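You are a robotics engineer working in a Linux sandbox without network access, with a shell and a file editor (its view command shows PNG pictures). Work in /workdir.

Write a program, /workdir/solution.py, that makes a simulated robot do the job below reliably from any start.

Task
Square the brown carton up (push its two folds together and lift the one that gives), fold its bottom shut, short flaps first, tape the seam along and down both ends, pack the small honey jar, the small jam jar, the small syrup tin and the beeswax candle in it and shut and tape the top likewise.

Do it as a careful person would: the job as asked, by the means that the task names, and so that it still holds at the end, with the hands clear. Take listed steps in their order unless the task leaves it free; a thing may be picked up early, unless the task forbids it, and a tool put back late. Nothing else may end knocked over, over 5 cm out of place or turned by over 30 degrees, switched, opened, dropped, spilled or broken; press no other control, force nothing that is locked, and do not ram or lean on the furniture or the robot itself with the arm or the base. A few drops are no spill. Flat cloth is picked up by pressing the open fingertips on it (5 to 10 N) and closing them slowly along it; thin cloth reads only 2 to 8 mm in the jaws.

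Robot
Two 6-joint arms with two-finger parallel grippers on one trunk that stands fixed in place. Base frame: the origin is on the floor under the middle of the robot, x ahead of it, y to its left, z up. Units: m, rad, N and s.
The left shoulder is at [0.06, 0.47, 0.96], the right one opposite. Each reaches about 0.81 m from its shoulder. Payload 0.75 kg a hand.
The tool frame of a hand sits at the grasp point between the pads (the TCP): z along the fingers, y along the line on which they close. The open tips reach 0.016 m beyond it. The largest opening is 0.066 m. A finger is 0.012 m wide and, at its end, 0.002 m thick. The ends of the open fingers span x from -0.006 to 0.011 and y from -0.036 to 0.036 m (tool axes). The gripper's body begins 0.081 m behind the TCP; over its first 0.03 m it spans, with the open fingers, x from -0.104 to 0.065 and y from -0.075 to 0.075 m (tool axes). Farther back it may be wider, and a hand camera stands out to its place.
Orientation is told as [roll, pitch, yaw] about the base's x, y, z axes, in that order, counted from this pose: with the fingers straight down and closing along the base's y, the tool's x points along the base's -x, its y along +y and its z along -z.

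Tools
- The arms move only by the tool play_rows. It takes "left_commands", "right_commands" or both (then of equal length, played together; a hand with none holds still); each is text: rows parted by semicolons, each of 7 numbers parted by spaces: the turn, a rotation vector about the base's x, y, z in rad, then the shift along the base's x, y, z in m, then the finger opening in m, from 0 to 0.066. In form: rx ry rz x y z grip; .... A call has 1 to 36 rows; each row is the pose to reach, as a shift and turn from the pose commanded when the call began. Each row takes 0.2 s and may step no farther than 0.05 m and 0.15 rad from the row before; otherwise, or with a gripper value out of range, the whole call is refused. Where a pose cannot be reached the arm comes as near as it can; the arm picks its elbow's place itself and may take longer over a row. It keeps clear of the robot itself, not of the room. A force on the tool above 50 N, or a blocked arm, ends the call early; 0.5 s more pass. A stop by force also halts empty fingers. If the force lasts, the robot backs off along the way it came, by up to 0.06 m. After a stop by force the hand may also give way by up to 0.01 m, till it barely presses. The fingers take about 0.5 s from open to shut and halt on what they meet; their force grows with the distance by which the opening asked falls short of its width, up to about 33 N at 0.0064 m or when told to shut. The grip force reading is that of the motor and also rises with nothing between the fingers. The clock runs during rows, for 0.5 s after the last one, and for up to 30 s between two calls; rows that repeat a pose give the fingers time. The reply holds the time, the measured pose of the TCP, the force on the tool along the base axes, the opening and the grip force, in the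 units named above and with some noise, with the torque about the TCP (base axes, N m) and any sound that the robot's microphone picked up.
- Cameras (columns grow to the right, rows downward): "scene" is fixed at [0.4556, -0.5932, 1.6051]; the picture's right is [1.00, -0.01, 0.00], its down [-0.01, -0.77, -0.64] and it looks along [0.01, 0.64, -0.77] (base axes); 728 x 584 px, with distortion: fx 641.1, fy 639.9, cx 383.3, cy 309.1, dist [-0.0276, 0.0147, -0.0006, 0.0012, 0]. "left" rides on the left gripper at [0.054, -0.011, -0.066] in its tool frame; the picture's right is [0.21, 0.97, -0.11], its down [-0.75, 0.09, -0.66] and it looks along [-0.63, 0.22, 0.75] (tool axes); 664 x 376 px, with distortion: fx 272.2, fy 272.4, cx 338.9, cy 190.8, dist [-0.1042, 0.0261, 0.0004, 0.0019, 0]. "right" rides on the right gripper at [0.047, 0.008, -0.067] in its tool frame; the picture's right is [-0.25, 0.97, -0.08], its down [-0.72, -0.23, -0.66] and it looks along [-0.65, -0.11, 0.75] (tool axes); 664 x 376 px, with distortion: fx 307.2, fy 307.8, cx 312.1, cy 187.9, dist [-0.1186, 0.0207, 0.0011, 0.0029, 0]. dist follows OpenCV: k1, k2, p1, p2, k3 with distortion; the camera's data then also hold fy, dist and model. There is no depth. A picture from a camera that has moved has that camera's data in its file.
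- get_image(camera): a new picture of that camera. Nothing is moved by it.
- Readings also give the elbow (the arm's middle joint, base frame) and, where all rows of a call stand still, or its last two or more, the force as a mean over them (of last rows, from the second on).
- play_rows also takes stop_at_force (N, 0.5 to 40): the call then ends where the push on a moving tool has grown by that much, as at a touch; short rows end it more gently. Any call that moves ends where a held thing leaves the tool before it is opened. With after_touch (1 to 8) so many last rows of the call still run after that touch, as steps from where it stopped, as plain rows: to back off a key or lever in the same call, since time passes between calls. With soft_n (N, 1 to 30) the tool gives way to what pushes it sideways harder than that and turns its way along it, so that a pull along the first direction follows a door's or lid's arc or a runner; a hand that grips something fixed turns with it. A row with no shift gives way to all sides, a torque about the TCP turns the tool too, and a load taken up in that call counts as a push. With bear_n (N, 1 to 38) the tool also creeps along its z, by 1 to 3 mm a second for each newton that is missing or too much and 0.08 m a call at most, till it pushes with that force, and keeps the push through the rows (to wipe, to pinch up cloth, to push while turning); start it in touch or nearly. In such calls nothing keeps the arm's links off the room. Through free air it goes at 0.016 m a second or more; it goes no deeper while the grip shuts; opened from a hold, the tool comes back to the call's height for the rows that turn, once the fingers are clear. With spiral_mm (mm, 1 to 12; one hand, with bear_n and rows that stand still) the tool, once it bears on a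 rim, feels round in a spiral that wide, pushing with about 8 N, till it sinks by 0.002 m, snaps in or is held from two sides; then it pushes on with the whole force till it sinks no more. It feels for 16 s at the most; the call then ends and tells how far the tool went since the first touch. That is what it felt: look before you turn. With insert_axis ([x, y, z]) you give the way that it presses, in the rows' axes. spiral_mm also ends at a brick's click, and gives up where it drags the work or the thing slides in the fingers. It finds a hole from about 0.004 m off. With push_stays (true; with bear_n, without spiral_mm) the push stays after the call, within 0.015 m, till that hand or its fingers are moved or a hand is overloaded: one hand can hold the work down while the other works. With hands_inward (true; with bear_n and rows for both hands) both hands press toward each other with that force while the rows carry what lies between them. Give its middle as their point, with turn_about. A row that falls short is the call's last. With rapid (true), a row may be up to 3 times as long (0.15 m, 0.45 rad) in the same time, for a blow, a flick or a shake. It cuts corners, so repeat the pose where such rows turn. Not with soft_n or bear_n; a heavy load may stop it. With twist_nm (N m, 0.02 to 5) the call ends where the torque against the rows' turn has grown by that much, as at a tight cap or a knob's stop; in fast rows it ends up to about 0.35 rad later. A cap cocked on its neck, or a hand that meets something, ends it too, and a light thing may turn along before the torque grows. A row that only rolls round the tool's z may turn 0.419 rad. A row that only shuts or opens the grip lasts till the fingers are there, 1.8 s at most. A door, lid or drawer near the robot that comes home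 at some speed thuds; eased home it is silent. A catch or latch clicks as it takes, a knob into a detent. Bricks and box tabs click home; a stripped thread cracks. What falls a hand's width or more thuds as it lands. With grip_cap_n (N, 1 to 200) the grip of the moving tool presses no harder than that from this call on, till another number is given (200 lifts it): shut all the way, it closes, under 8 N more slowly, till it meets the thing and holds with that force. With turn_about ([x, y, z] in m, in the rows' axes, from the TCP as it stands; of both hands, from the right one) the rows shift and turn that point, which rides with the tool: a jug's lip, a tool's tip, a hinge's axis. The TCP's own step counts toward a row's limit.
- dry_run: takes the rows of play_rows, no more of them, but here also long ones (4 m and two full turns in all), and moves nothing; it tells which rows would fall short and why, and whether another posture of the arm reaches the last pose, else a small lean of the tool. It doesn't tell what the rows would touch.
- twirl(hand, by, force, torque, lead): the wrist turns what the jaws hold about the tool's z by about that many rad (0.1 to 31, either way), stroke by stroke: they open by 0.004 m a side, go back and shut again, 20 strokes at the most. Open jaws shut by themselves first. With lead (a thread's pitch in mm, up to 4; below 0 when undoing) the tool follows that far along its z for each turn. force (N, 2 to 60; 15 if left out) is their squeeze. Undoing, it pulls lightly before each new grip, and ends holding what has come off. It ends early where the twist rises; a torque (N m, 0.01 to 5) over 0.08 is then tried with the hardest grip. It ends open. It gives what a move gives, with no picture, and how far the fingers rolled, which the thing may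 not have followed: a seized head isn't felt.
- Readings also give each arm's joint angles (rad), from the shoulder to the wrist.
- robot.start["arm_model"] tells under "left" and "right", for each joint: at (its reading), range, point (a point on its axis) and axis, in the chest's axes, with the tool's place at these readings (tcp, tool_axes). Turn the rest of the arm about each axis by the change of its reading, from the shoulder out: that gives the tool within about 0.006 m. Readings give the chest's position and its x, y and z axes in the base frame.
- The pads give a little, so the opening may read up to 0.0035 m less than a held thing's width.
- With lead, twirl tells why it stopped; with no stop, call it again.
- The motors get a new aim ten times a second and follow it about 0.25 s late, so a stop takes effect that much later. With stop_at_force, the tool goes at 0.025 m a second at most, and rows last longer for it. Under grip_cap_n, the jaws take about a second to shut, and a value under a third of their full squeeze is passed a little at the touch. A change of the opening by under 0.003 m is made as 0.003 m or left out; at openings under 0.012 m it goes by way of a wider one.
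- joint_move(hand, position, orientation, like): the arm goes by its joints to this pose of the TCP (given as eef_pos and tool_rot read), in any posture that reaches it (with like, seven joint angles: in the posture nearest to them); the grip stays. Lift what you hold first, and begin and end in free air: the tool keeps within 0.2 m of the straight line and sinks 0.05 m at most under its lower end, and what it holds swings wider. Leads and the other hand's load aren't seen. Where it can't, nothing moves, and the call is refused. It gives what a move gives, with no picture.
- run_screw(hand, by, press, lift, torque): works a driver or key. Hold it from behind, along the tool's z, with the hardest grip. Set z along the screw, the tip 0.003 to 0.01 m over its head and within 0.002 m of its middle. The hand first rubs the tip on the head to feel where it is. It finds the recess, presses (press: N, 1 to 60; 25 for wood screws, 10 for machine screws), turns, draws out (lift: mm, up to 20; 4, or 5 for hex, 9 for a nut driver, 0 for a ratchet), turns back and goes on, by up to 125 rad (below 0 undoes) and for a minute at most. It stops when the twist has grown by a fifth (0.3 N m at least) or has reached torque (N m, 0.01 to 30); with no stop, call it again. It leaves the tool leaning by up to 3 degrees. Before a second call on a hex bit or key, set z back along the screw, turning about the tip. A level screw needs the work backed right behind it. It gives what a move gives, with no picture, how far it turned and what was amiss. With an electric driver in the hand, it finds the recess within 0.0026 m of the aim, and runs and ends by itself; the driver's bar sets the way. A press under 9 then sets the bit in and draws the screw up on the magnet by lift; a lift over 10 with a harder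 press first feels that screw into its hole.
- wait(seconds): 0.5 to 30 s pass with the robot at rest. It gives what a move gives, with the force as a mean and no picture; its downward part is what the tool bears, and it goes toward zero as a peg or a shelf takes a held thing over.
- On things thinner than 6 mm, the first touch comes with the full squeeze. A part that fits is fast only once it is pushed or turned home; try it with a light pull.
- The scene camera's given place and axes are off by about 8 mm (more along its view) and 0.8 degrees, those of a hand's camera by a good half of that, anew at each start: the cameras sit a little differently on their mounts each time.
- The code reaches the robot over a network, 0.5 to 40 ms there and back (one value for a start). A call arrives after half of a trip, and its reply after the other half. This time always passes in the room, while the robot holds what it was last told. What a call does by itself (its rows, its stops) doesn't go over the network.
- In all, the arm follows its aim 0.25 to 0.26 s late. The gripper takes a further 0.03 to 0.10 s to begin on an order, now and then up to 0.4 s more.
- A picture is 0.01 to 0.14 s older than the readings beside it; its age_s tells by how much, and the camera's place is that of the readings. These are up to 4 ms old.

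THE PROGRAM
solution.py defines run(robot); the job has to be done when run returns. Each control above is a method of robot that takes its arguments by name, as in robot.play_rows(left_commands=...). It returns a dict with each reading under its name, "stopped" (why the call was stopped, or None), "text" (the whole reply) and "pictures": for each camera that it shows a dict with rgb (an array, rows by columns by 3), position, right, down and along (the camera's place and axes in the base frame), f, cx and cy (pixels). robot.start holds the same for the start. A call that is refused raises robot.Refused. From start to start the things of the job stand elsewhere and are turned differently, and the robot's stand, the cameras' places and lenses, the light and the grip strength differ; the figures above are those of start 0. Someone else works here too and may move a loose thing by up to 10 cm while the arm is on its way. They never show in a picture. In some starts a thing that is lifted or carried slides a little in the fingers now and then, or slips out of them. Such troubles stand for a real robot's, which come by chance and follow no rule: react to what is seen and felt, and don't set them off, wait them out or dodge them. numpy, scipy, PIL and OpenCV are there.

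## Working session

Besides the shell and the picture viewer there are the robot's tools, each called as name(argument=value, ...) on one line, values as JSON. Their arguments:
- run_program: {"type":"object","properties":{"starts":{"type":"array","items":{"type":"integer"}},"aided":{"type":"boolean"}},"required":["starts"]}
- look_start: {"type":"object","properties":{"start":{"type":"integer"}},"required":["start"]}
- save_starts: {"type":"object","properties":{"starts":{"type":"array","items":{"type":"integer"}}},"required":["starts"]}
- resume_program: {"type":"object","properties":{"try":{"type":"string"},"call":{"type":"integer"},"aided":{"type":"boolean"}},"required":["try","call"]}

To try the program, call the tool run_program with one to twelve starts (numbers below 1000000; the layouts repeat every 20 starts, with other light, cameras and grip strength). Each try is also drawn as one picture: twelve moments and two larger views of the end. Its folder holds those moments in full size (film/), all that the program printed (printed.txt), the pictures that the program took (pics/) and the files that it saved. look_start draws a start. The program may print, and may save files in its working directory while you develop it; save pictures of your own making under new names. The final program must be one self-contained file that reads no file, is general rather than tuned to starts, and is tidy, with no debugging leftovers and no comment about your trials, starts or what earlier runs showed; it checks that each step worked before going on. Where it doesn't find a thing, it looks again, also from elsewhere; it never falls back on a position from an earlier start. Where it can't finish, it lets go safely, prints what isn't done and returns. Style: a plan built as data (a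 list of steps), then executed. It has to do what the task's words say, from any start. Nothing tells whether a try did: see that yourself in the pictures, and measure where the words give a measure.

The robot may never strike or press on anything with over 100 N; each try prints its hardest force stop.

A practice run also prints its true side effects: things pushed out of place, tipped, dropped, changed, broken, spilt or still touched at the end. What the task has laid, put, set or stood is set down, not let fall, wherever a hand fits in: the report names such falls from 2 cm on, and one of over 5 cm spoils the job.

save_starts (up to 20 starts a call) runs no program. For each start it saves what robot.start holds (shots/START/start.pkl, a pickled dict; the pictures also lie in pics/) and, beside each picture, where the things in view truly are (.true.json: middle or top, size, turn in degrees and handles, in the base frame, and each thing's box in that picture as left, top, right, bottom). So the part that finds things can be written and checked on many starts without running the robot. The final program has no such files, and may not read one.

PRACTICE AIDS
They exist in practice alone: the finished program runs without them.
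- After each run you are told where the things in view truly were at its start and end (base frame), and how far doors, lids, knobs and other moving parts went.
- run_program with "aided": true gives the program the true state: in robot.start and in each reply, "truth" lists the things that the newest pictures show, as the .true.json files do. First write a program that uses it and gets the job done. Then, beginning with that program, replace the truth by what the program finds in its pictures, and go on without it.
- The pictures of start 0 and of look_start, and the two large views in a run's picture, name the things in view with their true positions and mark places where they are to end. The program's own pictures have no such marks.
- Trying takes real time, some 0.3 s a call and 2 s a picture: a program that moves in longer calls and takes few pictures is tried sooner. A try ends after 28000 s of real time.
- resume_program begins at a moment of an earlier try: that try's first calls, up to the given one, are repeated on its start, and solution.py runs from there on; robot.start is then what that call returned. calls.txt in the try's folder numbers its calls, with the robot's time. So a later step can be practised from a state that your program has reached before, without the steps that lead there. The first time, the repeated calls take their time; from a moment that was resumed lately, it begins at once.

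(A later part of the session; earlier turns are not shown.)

View /workdir/my/a.png

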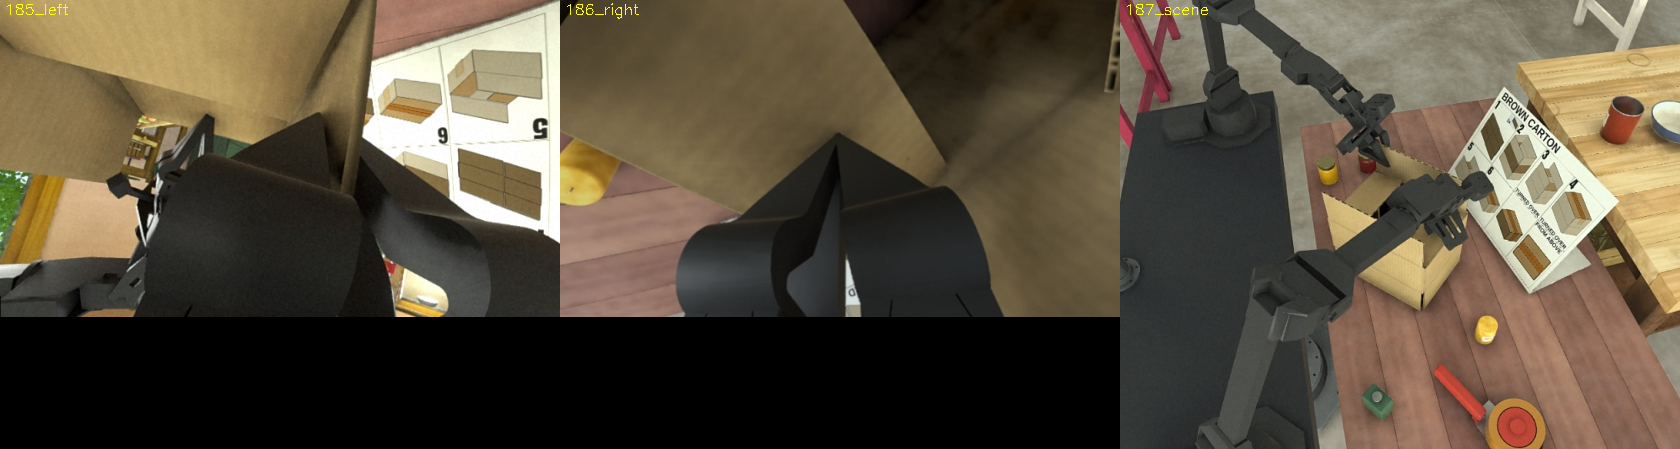

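```bash
cd /workdir/dev; wc -l p*.py dj.py; cat all.sh; cat p7_job.py
```

```text
  305 p0_core.py
   73 p1_sight.py
  152 p2_flat.py
  296 p3_things.py
   85 p4_carton.py
   87 p5_robot.py
  295 p6_work.py
  433 p7_job.py
   14 plot.py
  113 dj.py
 1853 total
ALL="square_up stand_up fold_first fold_long tape turn_over pack:a:0 pack:b:1 pack:c:2 pack:d:3 fold_first:top fold_long:top tape:top"


# ---------------------------------------------------------------- the job

# Where the carton is worked on: the azimuth of its seam and the y of its middle.
ACROSS, ASLANT = (90, 0.0), (133, -0.07)
SHUT = (90, 90, 90, 90)
# For each try at the flat carton: the push on its folds, and how much higher than usual the left and the right hand meet them.
SQUEEZES = ((22, -0.001, 0), (26, -0.002, 0.002), (26, 0, -0.002), (30, -0.003, 0), (30, 0.001, 0.003))
# The posture in which the right wrist bends through to its other side, with the gun hanging nose down.
GUN_UP = vec(0.0, -0.05, 1.85, 0, 0.3, -0.5)
GUN_READY = GUN_UP * (1, 1, 1, 1, -1, 1)
# Places in the carton that the left short flap passes when it is folded in.
SLOTS = ((0.036, -0.07), (-0.036, -0.07), (0.036, 0.003), (-0.036, 0.003))


def path_of(arm, beats):
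    return [point for beat in beats.values() for point in beat.get(arm, ())]


def standing(frame, shear=0.0, on_flaps=True, flaps=(0, 0, 0, 0)):
    carton = Carton(np.r_[frame.p, rad(heading(frame.R[:, 0]))])
    carton.shear[0], carton.on_flaps, carton.flaps = rad(shear), on_flaps, np.radians(flaps)
    return carton


class Job(Worker):

    def __init__(self, robot):
        super().__init__(robot)
        self.packed = {}

    def workplace(self, azimuth, y):
        """A frame on the table for the carton, its seam at this azimuth, as near to the robot as the table's edge allows."""
        for x in np.arange(0.41, 0.53, 0.005):
            frame = Pose((x, y, self.level), spin(Z, azimuth - 90))
            if self.table.distance(frame @ ring(0.095, -0.1)).max() < 0:
                break
        return frame

    def squaring(self, x, stop_turn=0, pry_turn=0, pry_tilt=32):
        """The moves that open the flat carton out; x is where along the folds the hands work."""
        left, right = self.arms
        frame = self.flat.frame @ Pose(X * x)

        def stop(y, z):
            return frame @ Pose((0, y, z), aim(-90 + stop_turn, 42, -90))

        def pry(y, z, angle=0):
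            return frame @ Pose((0, y, z), aim(90 + pry_turn, np.interp(angle, (55, 116), (32, pry_tilt)), 90)) @ Pose(Y * OPEN / 2)

        def lift(*stages):
            return [pry(-0.12 - radius * math.cos(rad(angle)), CARD + radius * math.sin(rad(angle)), angle) for angle, radius in stages]

        return {"ready": {left: [(stop(0.127, 0.03), 0.0)], right: [(pry(-0.296, 0.03), OPEN)]},
                "down": {left: [stop(0.127, 0.002)], right: [pry(-0.296, 0.0102)]},
                "touch": {left: [stop(0.122, 0.002)], right: [pry(-0.289, 0.0102)]},
                "crack": {left: [stop(0.122, 0.002)], right: lift((8, 0.169), (16, 0.169), (24, 0.169))},
                "lift": {left: [stop(0.123, 0.002)], right: lift((40, 0.169), (55, 0.169))},
                "erect": {left: [stop(0.125, 0.001)], right: lift((70, 0.16), (82, 0.159), (96, 0.158))},
                "give way": {left: [stop(0.155, 0.04), (stop(0.27, 0.12), OPEN)]},
                "overbend": {right: lift((106, 0.157), (116, 0.157), (125, 0.159), (131, 0.161), (131, 0.161), (131, 0.161),
                                         (122, 0.17), (109, 0.176), (96, 0.18), (88, 0.21))}}

    def crack_open(self, beats, force, *rises):
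        """Pushes the folds together at the level of their creases and lifts the right one, if it gives."""
        left, right = self.arms

        def squeeze(name, push):
            inward = unit(beats[name][right][-1] @ (Y * -OPEN / 2) - beats[name][left][-1].p)
            self.go({arm: [arm.pressing(pose, (inward * arm.side - Z * 0.18) * push) + Z * trims[arm] for pose in path + path[-1:]]
                     for arm, path in beats[name].items()}, step=0.007); self.say(name, F=self.flat.frame)
            return ((left.pose.p - right.pose @ (Y * -OPEN / 2)) @ self.flat.frame.R)[1:]

        trims = dict(zip(self.arms, rises))
        for name, push in [("down", 0)] * 2 + [("touch", 0)] * 2:
            squeeze(name, push)
            for arm, rise in zip(self.arms, rises):
                trims[arm] += 0.8 * (beats[name][arm][0].p[2] + rise - arm.pose.p[2])
        squeeze("touch", 4)
        span = norm(squeeze("touch", force))
        if abs(span - 0.411) > 0.01:
            raise Trouble("a hand has missed its fold")
        given = span - norm(squeeze("crack", force)); note("span %.4f given %.4f" % (span, given))
        if given < 0.003:
            squeeze("touch", 7)
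            squeeze("down", 0)
            raise Trouble("the fold does not give")
        if given > 0.022 or abs(norm(squeeze("lift", 7) - (0.24, 0)) - 0.171) > 0.009:
            raise Trouble("a hand has slipped off its fold")

    def square_up(self):
        left, right = self.arms
        x, *pry = self.easiest(right, lambda x, *pry: path_of(right, self.squaring(x, 0, *pry)),
                               variants((0, -0.025, 0.025), (0, 12, -12, 24, -24), (32, 45, 58)))
        stop = self.easiest(left, lambda *stop: path_of(left, self.squaring(x, *stop)), variants((0, 12, -12, 24, 36)))
        beats = self.squaring(x, *stop, *pry)
        self.make_room({arm: path_of(arm, beats) for arm in self.arms},
                       np.c_[self.flat.frame @ stroke((-0.12, 0.12, 0.02), (0.12, 0.12, 0.02), 16), [0.02] * 16])
        self.mark("parked")
        for arm, [(pose, opening)] in beats["ready"].items():
            self.travel(arm, pose, opening)
        self.crack_open(beats, *SQUEEZES[0])
        flat, self.flat.place = self.flat.frame, None
        for name, beat in list(beats.items())[5:]:
            self.go(beat, step=0.03 if name == "give way" else 0.014); self.say(name, F=flat)
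        self.carton = standing(flat @ Pose(Y * -0.035), -24)
        self.carton.lying = True

    def working_room(self):
        """Balls that cover the table where the carton is worked on."""
        spots = lattice(np.linspace(-0.07, 0.07, 4), np.linspace(-0.17, 0.17, 8), [0.04]).reshape(-1, 3)
        frames = [self.workplace(azimuth, y) for azimuth, y in stroke(ACROSS, ASLANT, 3)]
        return np.vstack([np.c_[frame @ spots, np.full(len(spots), 0.045)] for frame in frames]
                         + [self.sweep(arm, path)[1] for arm, path in self.flipping(frames[0], frames[0]).items()])

    def make_room(self, paths, *more):
        """Sets aside what stands in the way of the hands' paths, of more balls or of later work."""
        wanted = np.vstack([self.sweep(arm, path)[1] for arm, path in paths.items()] + [self.working_room(), *more])
        for item in self.in_the_way(wanted):
            if item is not self.gun:
                self.set_aside(item, wanted)

    def inspect(self, *arms):
        target = self.carton.frame @ (Z * 0.04)
        views = [view for arm in arms or self.arms for view in self.look_at(arm, target, 0.33)] + self.look("scene")
        self.track(views)

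    def work(self, paths, tag, step=0.012):
        self.go({arm: path + path[-1:] for arm, path in paths.items()}, step=step, turn=0.1); self.peek(tag)

    def pinch(self, arm, pose, opening, *then):
        self.travel(arm, backed(pose, 0.05), opening)
        self.go({arm: [pose, pose, *then] + [0.0] * 4}, step=0.015); self.say("pinch %.4f" % arm.width, [arm], F=self.carton.frame)
        if not 0.001 < arm.width < 0.006:
            raise Trouble("the fingers missed the flap")

    def let_go(self, arm):
        self.go({arm: [0.04] * 3 + [backed(arm.goal, 0.05)]}, step=0.02)

    def stand_up(self):
        """Takes the lying carton by its upper bottom flap and tips it onto its top flaps; the hand keeps hold of it."""
        right, lying = self.right, self.carton
        self.inspect()
        foot = lying.hinge(2)[0] - Z * (2 * HALF_HEIGHT + FLAP)

        def tipping(tilt, y, azimuth):
            grip = Pose(lying.on_flap(0, 0, FLAP - 0.028, 0, -0.04) - foot, aim(90, tilt))
            start = Pose(lying.frame @ foot, table_frame(lying.place).R)
            end = self.workplace(azimuth, y) @ Pose(foot * (1, 1, 0) - lying.skew)
            path = [start.blend(end, share) @ Pose(Z * lift, spin(Y, angle - 90)) @ grip for angle, share, lift in
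                    ((20, 0, 0), (35, 0.2, 0.02), (50, 0.55, 0.02), (65, 0.9, 0.015), (75, 1.05, 0.008), (83, 1.03, 0.002), (90, 1, 0))]
            astride = Pose(lying.frame @ (grip.p + foot), path[0].R)
            return [backed(astride, 0.05), astride, *path, backed(path[-1], 0.05)]

        tilt, y, azimuth = self.easiest(right, tipping, variants((20, 10, 30, 0), (-0.04, -0.06, -0.09, -0.12), (100, 90)))
        _, astride, raised, *path, _ = tipping(tilt, y, azimuth)
        self.pinch(right, astride, OPEN, 0.016, 0.016, raised)
        self.carton = standing(self.workplace(azimuth, y) @ Pose(-lying.skew), deg(lying.shear[0]))
        self.work({right: path}, "tipped")

    def bending(self, arm, side, path, extra=0.0):
        """Aims that move the fingertips along the path over a flap with the push that its crease takes."""
        frame = self.carton.frame
        return [arm.pressing(pose, frame.R @ self.carton.resistance(side, frame.inv() @ pose.p, extra)) for pose in path]

    def drag(self, target):
        """Draws the carton over the table to the target frame by an end of its near flap."""
        carton, start = self.carton, self.carton.frame
        for arm in sorted(self.arms, key=lambda arm: norm(arm.shoulder - start.p)):
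            def dragging(tilt):
                grip = carton.end_grip(2, deg(carton.flaps[2]), arm.side, tilt)
                path = [start.blend(target, i / 5) @ grip for i in range(6)]
                return [backed(path[0], 0.05), *path, backed(path[-1], 0.05)]

            with contextlib.suppress(Trouble):
                _, *path, _ = dragging(*self.easiest(arm, dragging, variants((41, 33, 25, 17))))
                break
        else:
            raise Trouble("no hand can draw the carton to its workplace")
        self.pinch(arm, path[0], 0.036)
        carton.place = np.r_[target.p[:2], self.level, rad(heading(target.R[:, 0]))]
        self.work({arm: path}, "dragged", 0.01)
        self.let_go(arm)

    def bring(self, station, leeway):
        """Makes sure that the carton stands near enough to a workplace."""
        target = standing(self.workplace(*station), 0, self.carton.on_flaps).frame
        for _ in range(3):
            self.inspect()
            if max(norm(target @ end - self.carton.frame @ end) for end in (Y * 0.12, Y * -0.12)) < leeway:
                return
            self.drag(target)
        raise Trouble("the carton does not stay at its workplace")

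    def fold_first(self):
        """With the right hand holding the far flap, pushes the carton square and folds the left short flap so far in that it stays down."""
        left, right = self.arms
        if not 0.001 < right.width < 0.006:
            self.bring(ACROSS, 0.09)

            def gripped(tilt, along):
                return [self.carton.frame @ Pose(self.carton.on_flap(0, 0, FLAP - 0.028, 0, along), aim(90, tilt))]

            self.pinch(right, *gripped(*self.easiest(right, gripped, variants((20, 30, 40), (-0.05, -0.08)))), 0.05)
        self.inspect(left)
        clearance = 0.03 + HALF_WIDTH * abs(math.tan(self.carton.shear[0]))
        carton, hold = standing(table_frame(self.carton.place) @ Pose(self.carton.skew), 0, self.carton.on_flaps), right.goal

        def push(angle, off=0.003):
            reach, tilt, x = (np.interp(angle, (30, 75, 110, 145), values)
                              for values in ((0.058, 0.044, 0.044, 0.038), (52, 52, 48, 21), (0.02, 0.014, 0.01, 0.004)))
            return carton.frame @ Pose(carton.on_flap(1, angle, reach, off, -x), aim(-90, tilt))

        self.travel(left, push(0, clearance), OPEN)
        self.carton = carton
        self.work({left: [push(0)]}, "square")
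        for angles, opening, extra in (((15, 30), OPEN, 0), ((45, 60, 75, 90), 0.056, 0), ((105, 120, 133, 145), 0.05, 0), ((145,), 0.05, 0.15)):
            path = [push(angle) for angle in angles]
            pulls = [carton.frame.R @ carton.resistance(1, carton.frame.inv() @ pose.p) * (-0.7, -0.7, 0) for pose in path]
            self.work({left: [(pose, opening) for pose in self.bending(left, 1, path, extra)],
                       right: [right.pressing(hold, pull) for pull in pulls]}, "first", 0.01)
        self.work({left: [push(120), push(90), push(80, 0.04)], right: [hold]}, "off", 0.02)
        carton.flaps[1] = rad(84)

    def fold_long(self):
        """Turns the far flap over the short ones while the right of them is held down, then folds both long flaps flat."""
        left, right = self.arms
        if 0.001 < right.width < 0.006:
            self.let_go(right)
        self.bring(ASLANT, 0.02); self.mark("aslant")
        carton = self.carton
        frame = carton.frame

        def gripped(tilt, *angles):
            return [frame @ carton.end_grip(0, angle, 1, tilt) for angle in angles or (0, 55)]

        def short(side, reach, *angles):
            hand = spin(X, 16) @ spin(-Y, 15) @ aim(-25, 0)
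            return [frame @ Pose(carton.on_flap(side, angle, reach, 0.003) + X * 0.008, hand) for angle in angles]

        def near(turn, tilt):
            points = [vec(-HALF_WIDTH - off, 0, 0.035) for off in (0.03, 0.004, 0.02)]
            points += [carton.on_flap(2, angle, np.interp(angle, (45, 90), (0.068, 0.052)), 0.003) for angle in range(-15, 91, 15)]
            return [frame @ Pose(point, aim(turn, tilt)) for point in points]

        def far(turn, tilt):
            return [frame @ Pose(carton.on_flap(0, angle, np.interp(angle, (45, 90), (0.062, 0.04)), 0.003), aim(turn, tilt))
                    for angle in (-5, *range(15, 91, 15))]

        tilt, = self.easiest(left, gripped, variants((41, 35, 30, 25)))
        self.pinch(left, *gripped(tilt, deg(carton.flaps[0])), 0.04)
        first, *holding = short(3, 0.055, *np.linspace(deg(carton.flaps[3]) - 30, 96, 6))
        self.travel(right, first, 0.0)
        self.work({right: self.bending(right, 3, holding)}, "short held")
        self.work({left: gripped(tilt, 10, 20)}, "far 20")
        over, pressed = short(1, 0.072, 55, 92)
        self.work({right: [holding[-1] + Z * 0.05, over, right.pressing(pressed, Z * -6)]}, "left held")
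        self.work({left: gripped(tilt, 30, 40)}, "far 40")
        carton.flaps[[0, 1, 3]] = np.radians([40, 87, 87])
        self.go({right: [backed(pressed, 0.06)]})
        first, backing, *second = near(*self.easiest(right, near, variants((20, 35, 5, 50), (36, 28, 20))))
        self.travel(right, first)
        self.work({left: gripped(tilt, 48, 55), right: [backing]}, "far 55")
        self.go({left: gripped(tilt, 42, 30)}, step=0.012)
        self.go({left: [0.04] * 3 + [left.goal + frame.R @ vec(0, 0.07, 0.02)]}, step=0.02)
        carton.flaps[0] = rad(28)
        self.go({left: [0.0]}); self.say("let go", F=frame)
        first, *folding = far(*self.easiest(left, far, variants((-103, -90, -115), (38, 45, 30))))
        self.travel(left, first)
        self.work({left: self.bending(left, 0, folding[:3]), right: [right.pressing(backing, frame.R[:, 0] * 2)]}, "far 45")
        self.work({left: self.bending(left, 0, folding[3:]) + [left.pressing(folding[-1], Z * -20)], right: [backing]}, "far 90")
        self.work({right: second[:2] + self.bending(right, 2, second[2:5])}, "near 30")
        self.work({right: self.bending(right, 2, second[5:]) + [right.pressing(second[-1], Z * -9)]}, "near 90")
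        self.go({right: [second[-1] + Z * 0.06]}, step=0.015)
        self.go({left: [folding[-1], folding[-1] + Z * 0.06]}, step=0.015)
        carton.flaps[:] = np.radians([52, 87, 52, 87])

    # ------------------------------------------------------------ taping

    def take_gun(self):
        right = self.right

        def grasp():
            ways = [way[1:] for way in self.grasps(self.gun) if way[1] is right]
            if not ways:
                raise Trouble("the right hand cannot get at the tape gun")
            return *ways[0], self.gun.frame

        _, grip, _, home = self.pick(self.gun, grasp)
        self.travel(right, right.place(GUN_UP))
        self.swing(right, right.place(GUN_READY), GUN_READY)
        return home @ grip @ self.held[right][1]

    def return_gun(self, home):
        right = self.right
        self.travel(right, right.place(GUN_READY))
        self.swing(right, right.place(GUN_UP), GUN_UP)
        self.travel(right, home @ self.held[right][1].inv() + Z * 0.04)
        self.put(right, home)

    def gun_at(self, top, y, z, lean):
        """The hand's pose that has the roller's axis at (y, z) over the seam, the handle leading by the lean."""
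        nose_down = spin(-X, lean) @ np.column_stack([-Z, -Y, -X])
        return top @ Pose((0, y, z), nose_down) @ Pose(-self.gun.roller) @ self.held[self.right][1].inv()

    def roll(self, top, normal, force, stations):
        """Rolls through the stations (y, z, lean), pressing on a face; tells how much farther out than thought the face lies."""
        right, out, normal = self.right, 0.01, top.R @ normal
        roller = self.held[right][1] @ self.gun.roller
        for station in [stations[0]] * 2 + list(stations):
            pose = self.gun_at(top, *station)
            self.go({right: [right.pressing(pose + normal * out, normal * -force, roller)]}, step=0.007, turn=0.06)
            out = np.clip((right.pose @ roller - pose @ roller) @ normal, -0.025, 0.025); self.gunsay("roll %d" % (out * 1000), top)
        return out

    def lay_tape(self):
        """Lays one strip up the right end wall, along the seam and down the left end wall, and tears it off."""
        left, right = self.arms
        self.inspect(left)
        top, end = self.carton.frame @ Pose(Z * (HALF_HEIGHT + CARD / 2)), HALF_LENGTH + 0.014

        def astride(turn, tilt):
            return [top @ Pose((0, 0.02, z), aim(-90 + turn, tilt)) for z in (0.075, 0.02, 0.002)]

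        def behind(tilt):
            return [top @ Pose((x, y, z), aim(-125, tilt)) for x, y, z in ((0.15, 0.06, 0.05), (0.03, 0, 0.03), (0.025, 0, 0.002))]

        def swoop(*stations):
            self.go({right: [self.gun_at(top, *station) for station in stations]}, step=0.01, turn=0.08); self.gunsay("swoop", top)

        over, lower, hold = astride(*self.easiest(left, astride, variants((0, -12), (45, 38, 30))))
        self.travel(left, over, OPEN)
        self.work({left: [lower, (hold, 0.04), left.pressing(hold, Z * -22)]}, "held")
        self.carton.flaps[:] = rad(90)
        self.travel(right, self.gun_at(top, -end - 0.04, -0.03, -35)); self.mark("start")
        top += top.R[:, 1] * -self.roll(top, -Y, 5.5, stroke((-end, -0.042, -35), (-end, -0.01, -35), 3))
        swoop((-end - 0.012, -0.005, -35), (-end, 0.03, -20), (-0.11, 0.03, 0))
        self.roll(top, Z, 9, stroke((-0.11, 0.012, 0), (-0.04, 0.012, 0), 3))
        aside, lower, hold_again = behind(*self.easiest(left, behind, variants((55, 48, 62))))
        self.go({left: [hold, over, (aside, 0.0)]}, step=0.02)
        self.roll(top, Z, 8, stroke((-0.04, 0.012, 0), (0.122, 0.012, 50), 7))
        swoop((0.122, 0.03, 50), (end, 0.026, 60), (end + 0.02, 0, 65), (end + 0.02, -0.012, 65))
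        self.work({left: [lower, hold_again, left.pressing(hold_again, Z * -22)]}, "again", step=0.02)
        self.roll(top, Y, 5.5, stroke((end, -0.012, 65), (end, -0.05, 65), 3))
        swoop((0.16, -0.05, 60), (0.17, -0.04, 30), (0.17, 0.07, 30))
        self.go({left: [hold_again, lower, aside]}, step=0.02)

    def tape(self):
        if self.right not in self.held:
            self.bring(ASLANT, 0.025)
            self.travel(self.left, mirrored(self.left, *REST))
            self.home = self.take_gun(); self.mark("gun")
        self.lay_tape(); self.mark("laid")
        self.return_gun(self.home)

    # ------------------------------------------------------------ turning over and packing

    def flipping(self, start, end):
        """The paths on which the level fingers clamp the end walls, lift the carton and roll it half a turn."""
        stages = [(start, 0.109, 0, 0.03), (start, 0.109, 0, 0), *((start.blend(end, turn / 180), 0.195, turn, 0) for turn in range(0, 181, 15)),
                  (end, 0.082, 180, 0), (end, 0.092, 180, 0.025)]
        return {arm: [foot @ Pose((0, arm.side * (HALF_LENGTH + 0.002 + off), height),
                                  aim(-90 * arm.side, 90 if turn < 180 else 86, 180 + arm.side * (turn - 25)))
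                      for foot, height, turn, off in stages] for arm in self.arms}

    def carry(self, paths, opening, force, carton):
        """Clamps the carton between both hands at the paths' second poses and lets go of it at their last but one."""
        self.make_room(paths)
        for arm, path in paths.items():
            self.travel(arm, path[0], opening)
        self.settle({arm: path[0] for arm, path in paths.items()}, 0.003, 1)
        inward = [unit(b.p - a.p) for a, b in zip(paths[self.left], paths[self.right])][1:]
        self.work({arm: [path[1], arm.pressing(path[1], inward[0] * arm.side * force)] for arm, path in paths.items()}, "clamped")
        self.carton = carton
        self.work({arm: [arm.pressing(pose, way * arm.side * force) for pose, way in zip(path[1:-1], inward)] for arm, path in paths.items()}, "carried")
        self.go({arm: path[-2:] for arm, path in paths.items()}, step=0.01)

    def turn_over(self):
        """Swivels the carton between the hands till both can clamp it, and rolls it onto its taped bottom."""
        self.inspect()
        if heading(self.carton.frame.R[:, 1]) > 100:
            start, paths = self.carton.frame, {}
            for arm in self.arms:
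                def swivelling(tilt, lean):
                    hand = spin(-Y, lean) @ aim(-90 * arm.side, tilt)
                    return [start.blend(Pose(start.p), share) @ Pose((0, arm.side * (HALF_LENGTH + out), 0.018), hand)
                            for share, out in ((0, 0.03), *((i / 4, 0.006) for i in range(5)), (1, 0.03))]

                paths[arm] = swivelling(*self.easiest(arm, swivelling, variants((52, 42, 32), (0, 15, -15, 30))))
            self.carry(paths, OPEN, 0, standing(Pose(self.carton.place[:3]), flaps=SHUT))
            self.inspect(); self.mark("across")
        end = self.workplace(*ACROSS)
        self.carry(self.flipping(table_frame(self.carton.place), end), 0.05, 10, standing(end, 0, False))

    def packing(self, item, slots):
        """A grasp of the item, and a frame in one of the slots at which that hand can set it down."""
        floor = self.carton.frame @ Pose(Z * (1.5 * CARD - HALF_HEIGHT))
        walls = self.carton.solids()
        others = [part.solid(floor @ place) for other, place in self.packed.items() for part in other.parts]
        kinds = {(arm, *grip.R[2].round(2), width): (cost, arm, grip, width) for cost, arm, grip, width in self.grasps(item)[::-1]}
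        options = []
        for (cost, arm, grip, width), slot, azimuth in itertools.product(kinds.values(), slots, range(0, 360, 15)):
            place = Pose((*slot, 0), spin(Z, azimuth - heading(grip.R[:, 2])))
            pose = floor @ place @ grip
            slack = min(ease(arm, pose + Z * rise) for rise in (0, 0.1, 0.21))
            if slack > 0.04 and gap(carried(item.balls, floor @ place), others) > 0:
                balls = np.vstack([hand_balls(pose + Z * rise, width + 0.008) for rise in np.arange(0, 0.1, 0.015)])
                room = min(gap(balls, walls), gap(balls, others) + 0.005)
                options.append((cost + max(0, 0.3 - slack) + 200 * max(0, 0.012 - room), room, arm, grip, width, floor, place))
        best = min(options, key=lambda option: option[0], default=[math.inf])
        if best[0] > 4:
            raise Trouble(f"no hand gets the {item.name} into the carton")
        note("easiest", "packing %.1f" % best[0], "%.3f" % best[1], best[2].name, ints(best[6].p * 1000))
        return best[2:]

    def pack(self, number):
        item = self.items[int(number)]
        self.bring((90, math.copysign(self.workplace(*ACROSS).p[0] - 0.36, item.place[1])), 0.025)
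        slots = SLOTS[:2] if len(self.packed) < 2 else SLOTS
        try:
            self.packing(item, slots)
        except Trouble:
            self.set_aside(item, self.working_room())
        arm, _, _, floor, place = self.pick(item, lambda: self.packing(item, slots))
        pose = floor @ place @ self.held[arm][1].inv()
        self.travel(self.other(arm), mirrored(self.other(arm), *REST))
        self.travel(arm, pose + Z * 0.21)
        self.go({arm: [pose + Z * 0.09] * 2}, step=0.02)
        self.settle({arm: pose + Z * 0.09}, 0.002, 2)
        self.put(arm, floor @ place)
        self.packed[item], item.place = place, None
        self.go({arm: [pose + Z * 0.18]})
```

```bash
cd /workdir/dev; cat p0_core.py p4_carton.py
```

```text
import contextlib
import heapq
import itertools
import math

import cv2
import numpy as np
from scipy.optimize import least_squares
from scipy.spatial.transform import Rotation

X, Y, Z = np.eye(3)
DOWN = np.diag([-1.0, 1.0, -1.0])
HANDS = ("left", "right")
rad, deg = math.radians, math.degrees


class Trouble(Exception):
    """A step did not do what it should."""


# ---------------------------------------------------------------- geometry

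def vec(*values):
    return np.array(values, float)


def norm(v):
    return float(np.linalg.norm(v))


def unit(v):
    return np.asarray(v, float) / norm(v)


def wrap(angle):
    return (angle + np.pi) % (2 * np.pi) - np.pi


def rotv(v):
    return cv2.Rodrigues(np.asarray(v, float))[0]


def logr(turn):
    return Rotation.from_matrix(turn).as_rotvec()


def spin(axis, degrees):
    return rotv(axis * rad(degrees))


def heading(v):
    return deg(math.atan2(v[1], v[0]))


def aim(azimuth, tilt, roll=0.0):
    """Tool axes: fingers tilted from straight down toward the azimuth, rolled about themselves."""
    return spin(Z, azimuth) @ spin(-Y, tilt) @ DOWN @ spin(Z, roll)


class Pose:
    """A rigid frame."""

    def __init__(self, p=(0, 0, 0), R=np.eye(3)):
        self.p, self.R = np.array(p, float), R

    def __matmul__(self, other):
        if isinstance(other, Pose):
            return Pose(self.p + self.R @ other.p, self.R @ other.R)
        return self.p + np.asarray(other, float) @ self.R.T

    def __add__(self, shift):
        return Pose(self.p + shift, self.R)

    def inv(self):
        return Pose(-self.p @ self.R, self.R.T)

    def blend(self, other, share):
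        return Pose(self.p + share * (other.p - self.p), rotv(share * logr(other.R @ self.R.T)) @ self.R)


# ---------------------------------------------------------------- arms

UPPER_ARM, FOREARM, WRIST_TO_TCP, CRANK = 0.30585, 0.3, 0.1998, 0.19595
JOINT_LOW = vec(-3.0, -1.75, 0.33, -3.0, -1.80, -3.02)
JOINT_HIGH = vec(3.0, 1.20, 3.05, 3.0, 2.17, 3.02)
JOINT_PACE = vec(0.07, 0.07, 0.08, 0.11, 0.11, 0.13)
JOINT_SWEEP = vec(0.6, 0.6, 0.45, 0.2, 0.22, 0.12)
RELAXED = vec(0, 0, 1.6, 0, 1.2, 0)
JOINT_SAG = vec(0, 0.041, 0.025, 0.08, 0.03, 0)
JOINT_DRAG = vec(0.003, 0.007, 0.009, 0.0027, 0.0045, 0.0036)
JOINT_DRAG_BY_LEVER = vec(0, 0.023, 0, 0, 0, 0)
JOINT_STIFFNESS = vec(200, 265, 227, 30, 60, 20)
LEAST_BEND = 0.16
OPEN = 0.066
TIP = Pose((0.0025, 0, 0.016))


class Arm:
    """One arm. Its poses are those of the point between the fingertips, as they truly lie."""

    def __init__(self, name, start):
        self.name = name
        self.side = 1 if name == "left" else -1
        self.shoulder = vec(0.06, 0.47 * self.side, 0.96)
        self.errors = np.zeros(12)
        self.load = (0.0, np.zeros(3))
        self.bulk = np.zeros((0, 4))
        self.read(start)
        self.hold_here()
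        self.grip = min(self.width, OPEN) if start[name + "_gripper_force"] < 4 else 0.0

    def read(self, reply):
        name = self.name
        self.reading = Pose(reply[name + "_eef_pos"],
                            Rotation.from_euler("xyz", reply[name + "_tool_rot"]).as_matrix() @ DOWN)
        near = np.array(reply[name + "_joint angles"])[[0, 1, 3, 4, 5, 6]]
        near[[0, 3, 5]] *= -self.side
        self.q = self.solve(self.reading, near) if abs(near[4]) > 0.3 and near[2] > 0.6 else near
        self.force = np.array(reply[name + "_contact_force"])
        self.width = reply[name + "_grip_width"]

    def hold_here(self):
        """After a stop the robot holds the arm by an aim of its own, which is only roughly known till the next swing."""
        self.q_sent, self.lead, self.adrift = self.q, np.zeros(6), True
        self.sent = self.command(self.q)

    def levers(self, q, point):
        """The arm of a weight at this point of the tool about each joint."""
        height = (self.chain(q) @ point)[2]
        return np.array([height - (self.chain(q + d) @ point)[2] for d in np.eye(6) * 1e-5]) / 1e-5

    def command(self, q):
        """Takes q as the next aim; returns the pose to ask for, ahead of the joints' friction and sag."""
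        self.lead = np.clip(self.lead + (q - self.q_sent) / 0.0015, -1, 1)
        self.q_sent = q
        own = self.levers(q, vec(0, 0, -0.11))
        sag = JOINT_SAG * own + self.load[0] * self.levers(q, self.load[1]) / JOINT_STIFFNESS
        return self.chain(q - sag + self.lead * (JOINT_DRAG + JOINT_DRAG_BY_LEVER * np.abs(own)))

    def chain(self, q):
        """The TCP as the motors would read it at these joint angles."""
        waist = rotv(Z * q[0])
        forearm = waist @ rotv(Y * (q[1] + q[2]))
        R = forearm @ rotv(Z * q[3]) @ rotv(Y * q[4]) @ rotv(Z * q[5])
        upper = waist @ vec(math.sin(q[1] + CRANK), 0, math.cos(q[1] + CRANK))
        return Pose(self.shoulder + upper * UPPER_ARM + forearm[:, 2] * FOREARM + R[:, 2] * WRIST_TO_TCP, R)

    def solve(self, tcp, near):
        wrist = tcp.p - tcp.R[:, 2] * WRIST_TO_TCP - self.shoulder
        d = min(max(norm(wrist), 0.05), UPPER_ARM + FOREARM - 1e-5)
        waist = math.atan2(wrist[1], wrist[0])
        lift = (math.atan2(norm(wrist[:2]), wrist[2]) - CRANK
                - math.acos((UPPER_ARM ** 2 + d * d - FOREARM ** 2) / (2 * UPPER_ARM * d)))
        elbow = CRANK + math.acos((d * d - UPPER_ARM ** 2 - FOREARM ** 2) / (2 * UPPER_ARM * FOREARM))
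        M = (rotv(Z * waist) @ rotv(Y * (lift + elbow))).T @ tcp.R
        twist, bend = math.atan2(M[1, 2], M[0, 2]), math.acos(min(1.0, max(-1.0, M[2, 2])))
        roll = math.atan2(M[2, 1], -M[2, 0])
        if near[4] < 0:
            twist, bend, roll = wrap(twist + np.pi), -bend, wrap(roll + np.pi)
        return vec(waist, lift, elbow, twist, bend, roll)

    def place(self, q, errors=None):
        """The true fingertip pose at these joint readings."""
        e = self.errors if errors is None else errors
        return self.chain(q + e[:6]) @ Pose(R=rotv(e[6:9])) @ TIP + e[9:12]

    def joints(self, pose, near=RELAXED):
        e = self.errors
        return self.solve((pose + -e[9:12]) @ TIP.inv() @ Pose(R=rotv(-e[6:9])), near) - e[:6]

    def pressing(self, pose, force, point=(0, 0, 0)):
        """The aim that makes the soft joints push with this force where the tool's point is stopped at the pose."""
        q = self.joints(pose, self.q_sent)
        torque = np.array([(self.place(q + d) @ point - self.place(q) @ point) @ force for d in np.eye(6) * 1e-5]) / 1e-5
        return self.place(q + torque / JOINT_STIFFNESS)

    def reaches(self, pose, near=RELAXED, margin=0.0):
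        q = self.joints(pose, near)
        return bool(np.all(q > JOINT_LOW + margin) and np.all(q < JOINT_HIGH - margin))

    @property
    def pose(self):
        return self.place(self.q)

    @property
    def goal(self):
        return self.place(self.q_sent)


class Body:
    """Both arms, moved through lists of waypoints: poses, openings, or (pose, opening) pairs."""

    def __init__(self, robot):
        self.robot = robot
        self.left, self.right = (Arm(name, robot.start) for name in HANDS)
        self.arms = (self.left, self.right)
        self.reply = robot.start

    def move(self, paths, step=0.03, turn=0.12, by_joints=False, **options):
        """Plays the paths in step with each other; tells whether they ran to their end."""
        rows = {arm: [] for arm in paths}
        now = {arm: (arm.goal, arm.q_sent, arm.grip) for arm in paths}
        for i in range(max(map(len, paths.values()))):
            ends = {}
            for arm, path in paths.items():
                point = path[min(i, len(path) - 1)]
                if not isinstance(point, tuple):
                    point = (point, now[arm][2]) if isinstance(point, Pose) else (now[arm][0], point)
                ends[arm] = point
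            count = max(math.ceil(max(norm(end.p - now[arm][0].p) / step,
                                      norm(logr(end.R @ now[arm][0].R.T)) / turn, 1) - 1e-3)
                        for arm, (end, _) in ends.items())
            for _ in range(8):
                legs = {arm: self.leg(arm, *now[arm][:2], ends[arm][0], count, by_joints) for arm in paths}
                haste = max(self.haste(arm, [now[arm][1]] + leg) for arm, leg in legs.items())
                if haste <= 1:
                    break
                count = math.ceil(count * min(haste, 1.6))
            else:
                raise Trouble("a path passes a posture that the wrist cannot follow")
            for arm, leg in legs.items():
                rows[arm] += [(q, ends[arm][1]) for q in leg]
                now[arm] = (ends[arm][0], leg[-1], ends[arm][1])
        return self.play(rows, **options)

    @staticmethod
    def leg(arm, start, q, end, count, by_joints):
        leg = []
        last = arm.joints(end, q) if by_joints else None
        for i in range(1, count + 1):
            if by_joints:
                leg.append(q + (last - q) * i / count)
            else:
                leg.append(arm.joints(start.blend(end, i / count), leg[-1] if leg else q))
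            if (np.any(leg[-1] < np.minimum(JOINT_LOW, q - 1e-3)) or np.any(leg[-1] > np.maximum(JOINT_HIGH, q + 1e-3))
                    or abs(leg[-1][4]) < min(LEAST_BEND, abs(q[4]) - 1e-3)):
                raise Trouble(f"the {arm.name} arm does not reach {end.p.round(3)} (joints {leg[-1].round(2)})")
        return leg

    @staticmethod
    def haste(arm, leg):
        """The largest step of a leg, as a share of what one row may take."""
        poses = [arm.chain(q) for q in leg]
        return max([np.abs(np.diff(leg, axis=0) / (2 * JOINT_PACE)).max()]
                   + [max(norm(b.p - a.p) / 0.047, norm(logr(b.R @ a.R.T)) / 0.143) for a, b in zip(poses, poses[1:])])

    def play(self, rows, **options):
        arms = list(rows)
        table = [[(arm.sent, arm.grip) for arm in arms]]
        for row in zip(*rows.values()):
            last, new = table[-1], [(arm.command(q), grip) for arm, (q, grip) in zip(arms, row)]
            parts = max(math.ceil(max(norm(b.p - a.p) / 0.049, norm(logr(b.R @ a.R.T)) / 0.147, 1))
                        for (a, _), (b, _) in zip(last, new))
            table += [[(a.blend(b, (i + 1) / parts), grip) for (a, _), (b, grip) in zip(last, new)] for i in range(parts)]
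        for first in range(1, len(table), 36):
            commands = {}
            for arm, path in zip(arms, zip(*table[first:first + 36])):
                commands[arm.name + "_commands"] = "; ".join(
                    " ".join(f"{n:.5f}" for n in (*logr(pose.R @ arm.sent.R.T), *(pose.p - arm.sent.p), grip))
                    for pose, grip in path)
                arm.sent, arm.grip = path[-1]
            self.take(self.robot.play_rows(**commands, **options))
            if self.reply["stopped"]:
                return False
        return True

    def swing(self, arm, pose, near=RELAXED):
        """Goes by the joints, also into another posture of the wrist."""
        q = arm.joints(pose, near)
        arm.sent, arm.adrift = arm.command(q), False
        like = np.insert(q * vec(-arm.side, 1, 1, -arm.side, 1, -arm.side), 2, 0)
        self.take(self.robot.joint_move(hand=arm.name, position=arm.sent.p.tolist(), like=like.tolist(),
                                        orientation=Rotation.from_matrix(arm.sent.R @ DOWN).as_euler("xyz").tolist()))

    def take(self, reply):
        self.reply = reply
        for arm in self.arms:
            arm.read(reply)
            if reply["stopped"]:
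                arm.hold_here()

    def feel(self, arm, way, most):
        """Advances the hand in small steps till something holds it up; tells whether anything did."""
        lags = []
        while len(lags) * 0.003 < most:
            stopped = not self.move({arm: [arm.goal + way * 0.003]})
            lags.append((arm.goal.p - arm.pose.p) @ way)
            if stopped or lags[-1] - min(lags) > 0.0025:
                note("feel", np.round(np.array(lags) * 1000, 1), ints(arm.force)); return True
        return False

    def settle(self, targets, tolerance=0.002, tries=3):
        """Trims the commands till the soft arms truly stand at their targets."""
        for _ in range(tries):
            paths = {}
            for arm, target in targets.items():
                shift, turn = target.p - arm.pose.p, logr(target.R @ arm.pose.R.T)
                if norm(shift) > 0.04:
                    raise Trouble(f"the {arm.name} hand is held up")
                if norm(shift) > tolerance or norm(turn) > 12 * tolerance:
                    paths[arm] = [Pose(arm.goal.p + 0.9 * shift, rotv(0.8 * turn) @ arm.goal.R)]
            if not paths:
                return
            self.move(paths)



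# ---------------------------------------------------------------- the opened carton

HALF_WIDTH, HALF_LENGTH, HALF_HEIGHT, FLAP, CARD = 0.0868, 0.1218, 0.0505, 0.0866, 0.0035
SHORT_HINGE = 0.0467
LONG_FLAPS, SHORT_FLAPS = [0, 2], [1, 3]


class Carton:
    """The opened carton. Its frame is at its middle, y along the seam and z toward the flaps that are worked on.

    Sides 0 to 3 face +x, +y, -x and -y. A flap's angle counts inward from upright.
    """

    def __init__(self, place):
        self.place = np.array(place, float)
        self.shear = np.zeros(1)
        self.flaps = np.zeros(4)
        self.lying = False
        self.on_flaps = True

    @property
    def frame(self):
        return table_frame(self.place) @ self.tipped(0 if self.lying else 90)

    def tipped(self, degrees):
        """Its frame over the table when it is raised so far from lying on its near wall."""
        side, end = HALF_WIDTH * math.cos(self.shear[0]) + CARD / 2, HALF_HEIGHT + (FLAP if self.on_flaps else CARD / 2)
        return Pose(Z * (side * math.cos(rad(degrees)) + end * math.sin(rad(degrees))), spin(Y, degrees - 90))

    @property
    def skew(self):
        """How far the shear has shifted the far wall."""
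        return HALF_WIDTH * vec(math.cos(self.shear[0]) - 1, math.sin(self.shear[0]), 0)

    def hinge(self, side):
        """The middle of a flap's hinge, half the hinge as a vector, and the way inward."""
        across_carton = HALF_WIDTH * vec(math.cos(self.shear[0]), math.sin(self.shear[0]), 0)
        middle, half = (across_carton, Y * HALF_LENGTH) if side in LONG_FLAPS else (Y * HALF_LENGTH, -across_carton)
        sign = 1 if side < 2 else -1
        height = HALF_HEIGHT if side in LONG_FLAPS else SHORT_HINGE
        return middle * sign + Z * height, half * sign, unit(np.cross(Z, half * sign))

    def on_flap(self, side, degrees, reach, off=0.0, along=0.0):
        """A point off the outer face of a flap at this angle, that far from its hinge."""
        middle, half, inward = self.hinge(side)
        c, s = math.cos(rad(degrees)), math.sin(rad(degrees))
        return middle + unit(half) * along + reach * (c * Z + s * inward) + off * (s * Z - c * inward)

    def end_grip(self, side, degrees, end, tilt):
        """The fingertips' pose that pinches a long flap at this angle near its left (1) or right (-1) end."""
        hinge = Pose(self.hinge(side)[0], spin(Y, degrees * (side - 1)))
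        return hinge @ Pose((0, 0.082 * end, 0.03), aim(-90 * end, tilt))

    def flap_through(self, side, point):
        """The angle of the flap whose outer face touches the point, and the point's distance from the hinge."""
        middle, _, inward = self.hinge(side)
        across_hinge, up = (point - middle) @ inward, (point - middle)[2]
        reach = math.hypot(across_hinge, up)
        return deg(math.atan2(across_hinge, up) + 0.003 / reach), reach

    def resistance(self, side, point, extra=0.0):
        """The force at this point that bends the flap from where it rests to there."""
        angle, reach = self.flap_through(side, point)
        rest = deg(self.flaps[side])
        torque = np.interp(angle, (rest, 15 + 1.5 * rest), (0, 0.28 if side in LONG_FLAPS else 0.2)) + extra
        return (self.on_flap(side, angle, 0, -1) - self.on_flap(side, angle, 0)) * torque / reach

    def panels(self):
        """Walls, then flaps, each as its middle and two half sides in the base frame."""
        walls, flaps = [], []
        depth = HALF_HEIGHT + FLAP * self.on_flaps
        for side, angle in enumerate(self.flaps):
            middle, half, inward = self.hinge(side)
            up = Z * (middle[2] + depth - 0.004 * (self.on_flaps and side in SHORT_FLAPS)) / 2
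            out = (math.cos(angle) * Z + math.sin(angle) * inward) * FLAP / 2
            walls.append((middle - up, half, up))
            flaps.append((middle + out, half - unit(half) * 0.0038, out))
        frame = self.frame
        return np.array(walls + flaps) @ frame.R.T + np.outer((1, 0, 0), frame.p)

    def solids(self):
        return [Solid(Pose(middle, np.column_stack([unit(a), unit(b), unit(np.cross(a, b))])), (norm(a), norm(b), CARD / 2))
                for middle, a, b in self.panels()]
```

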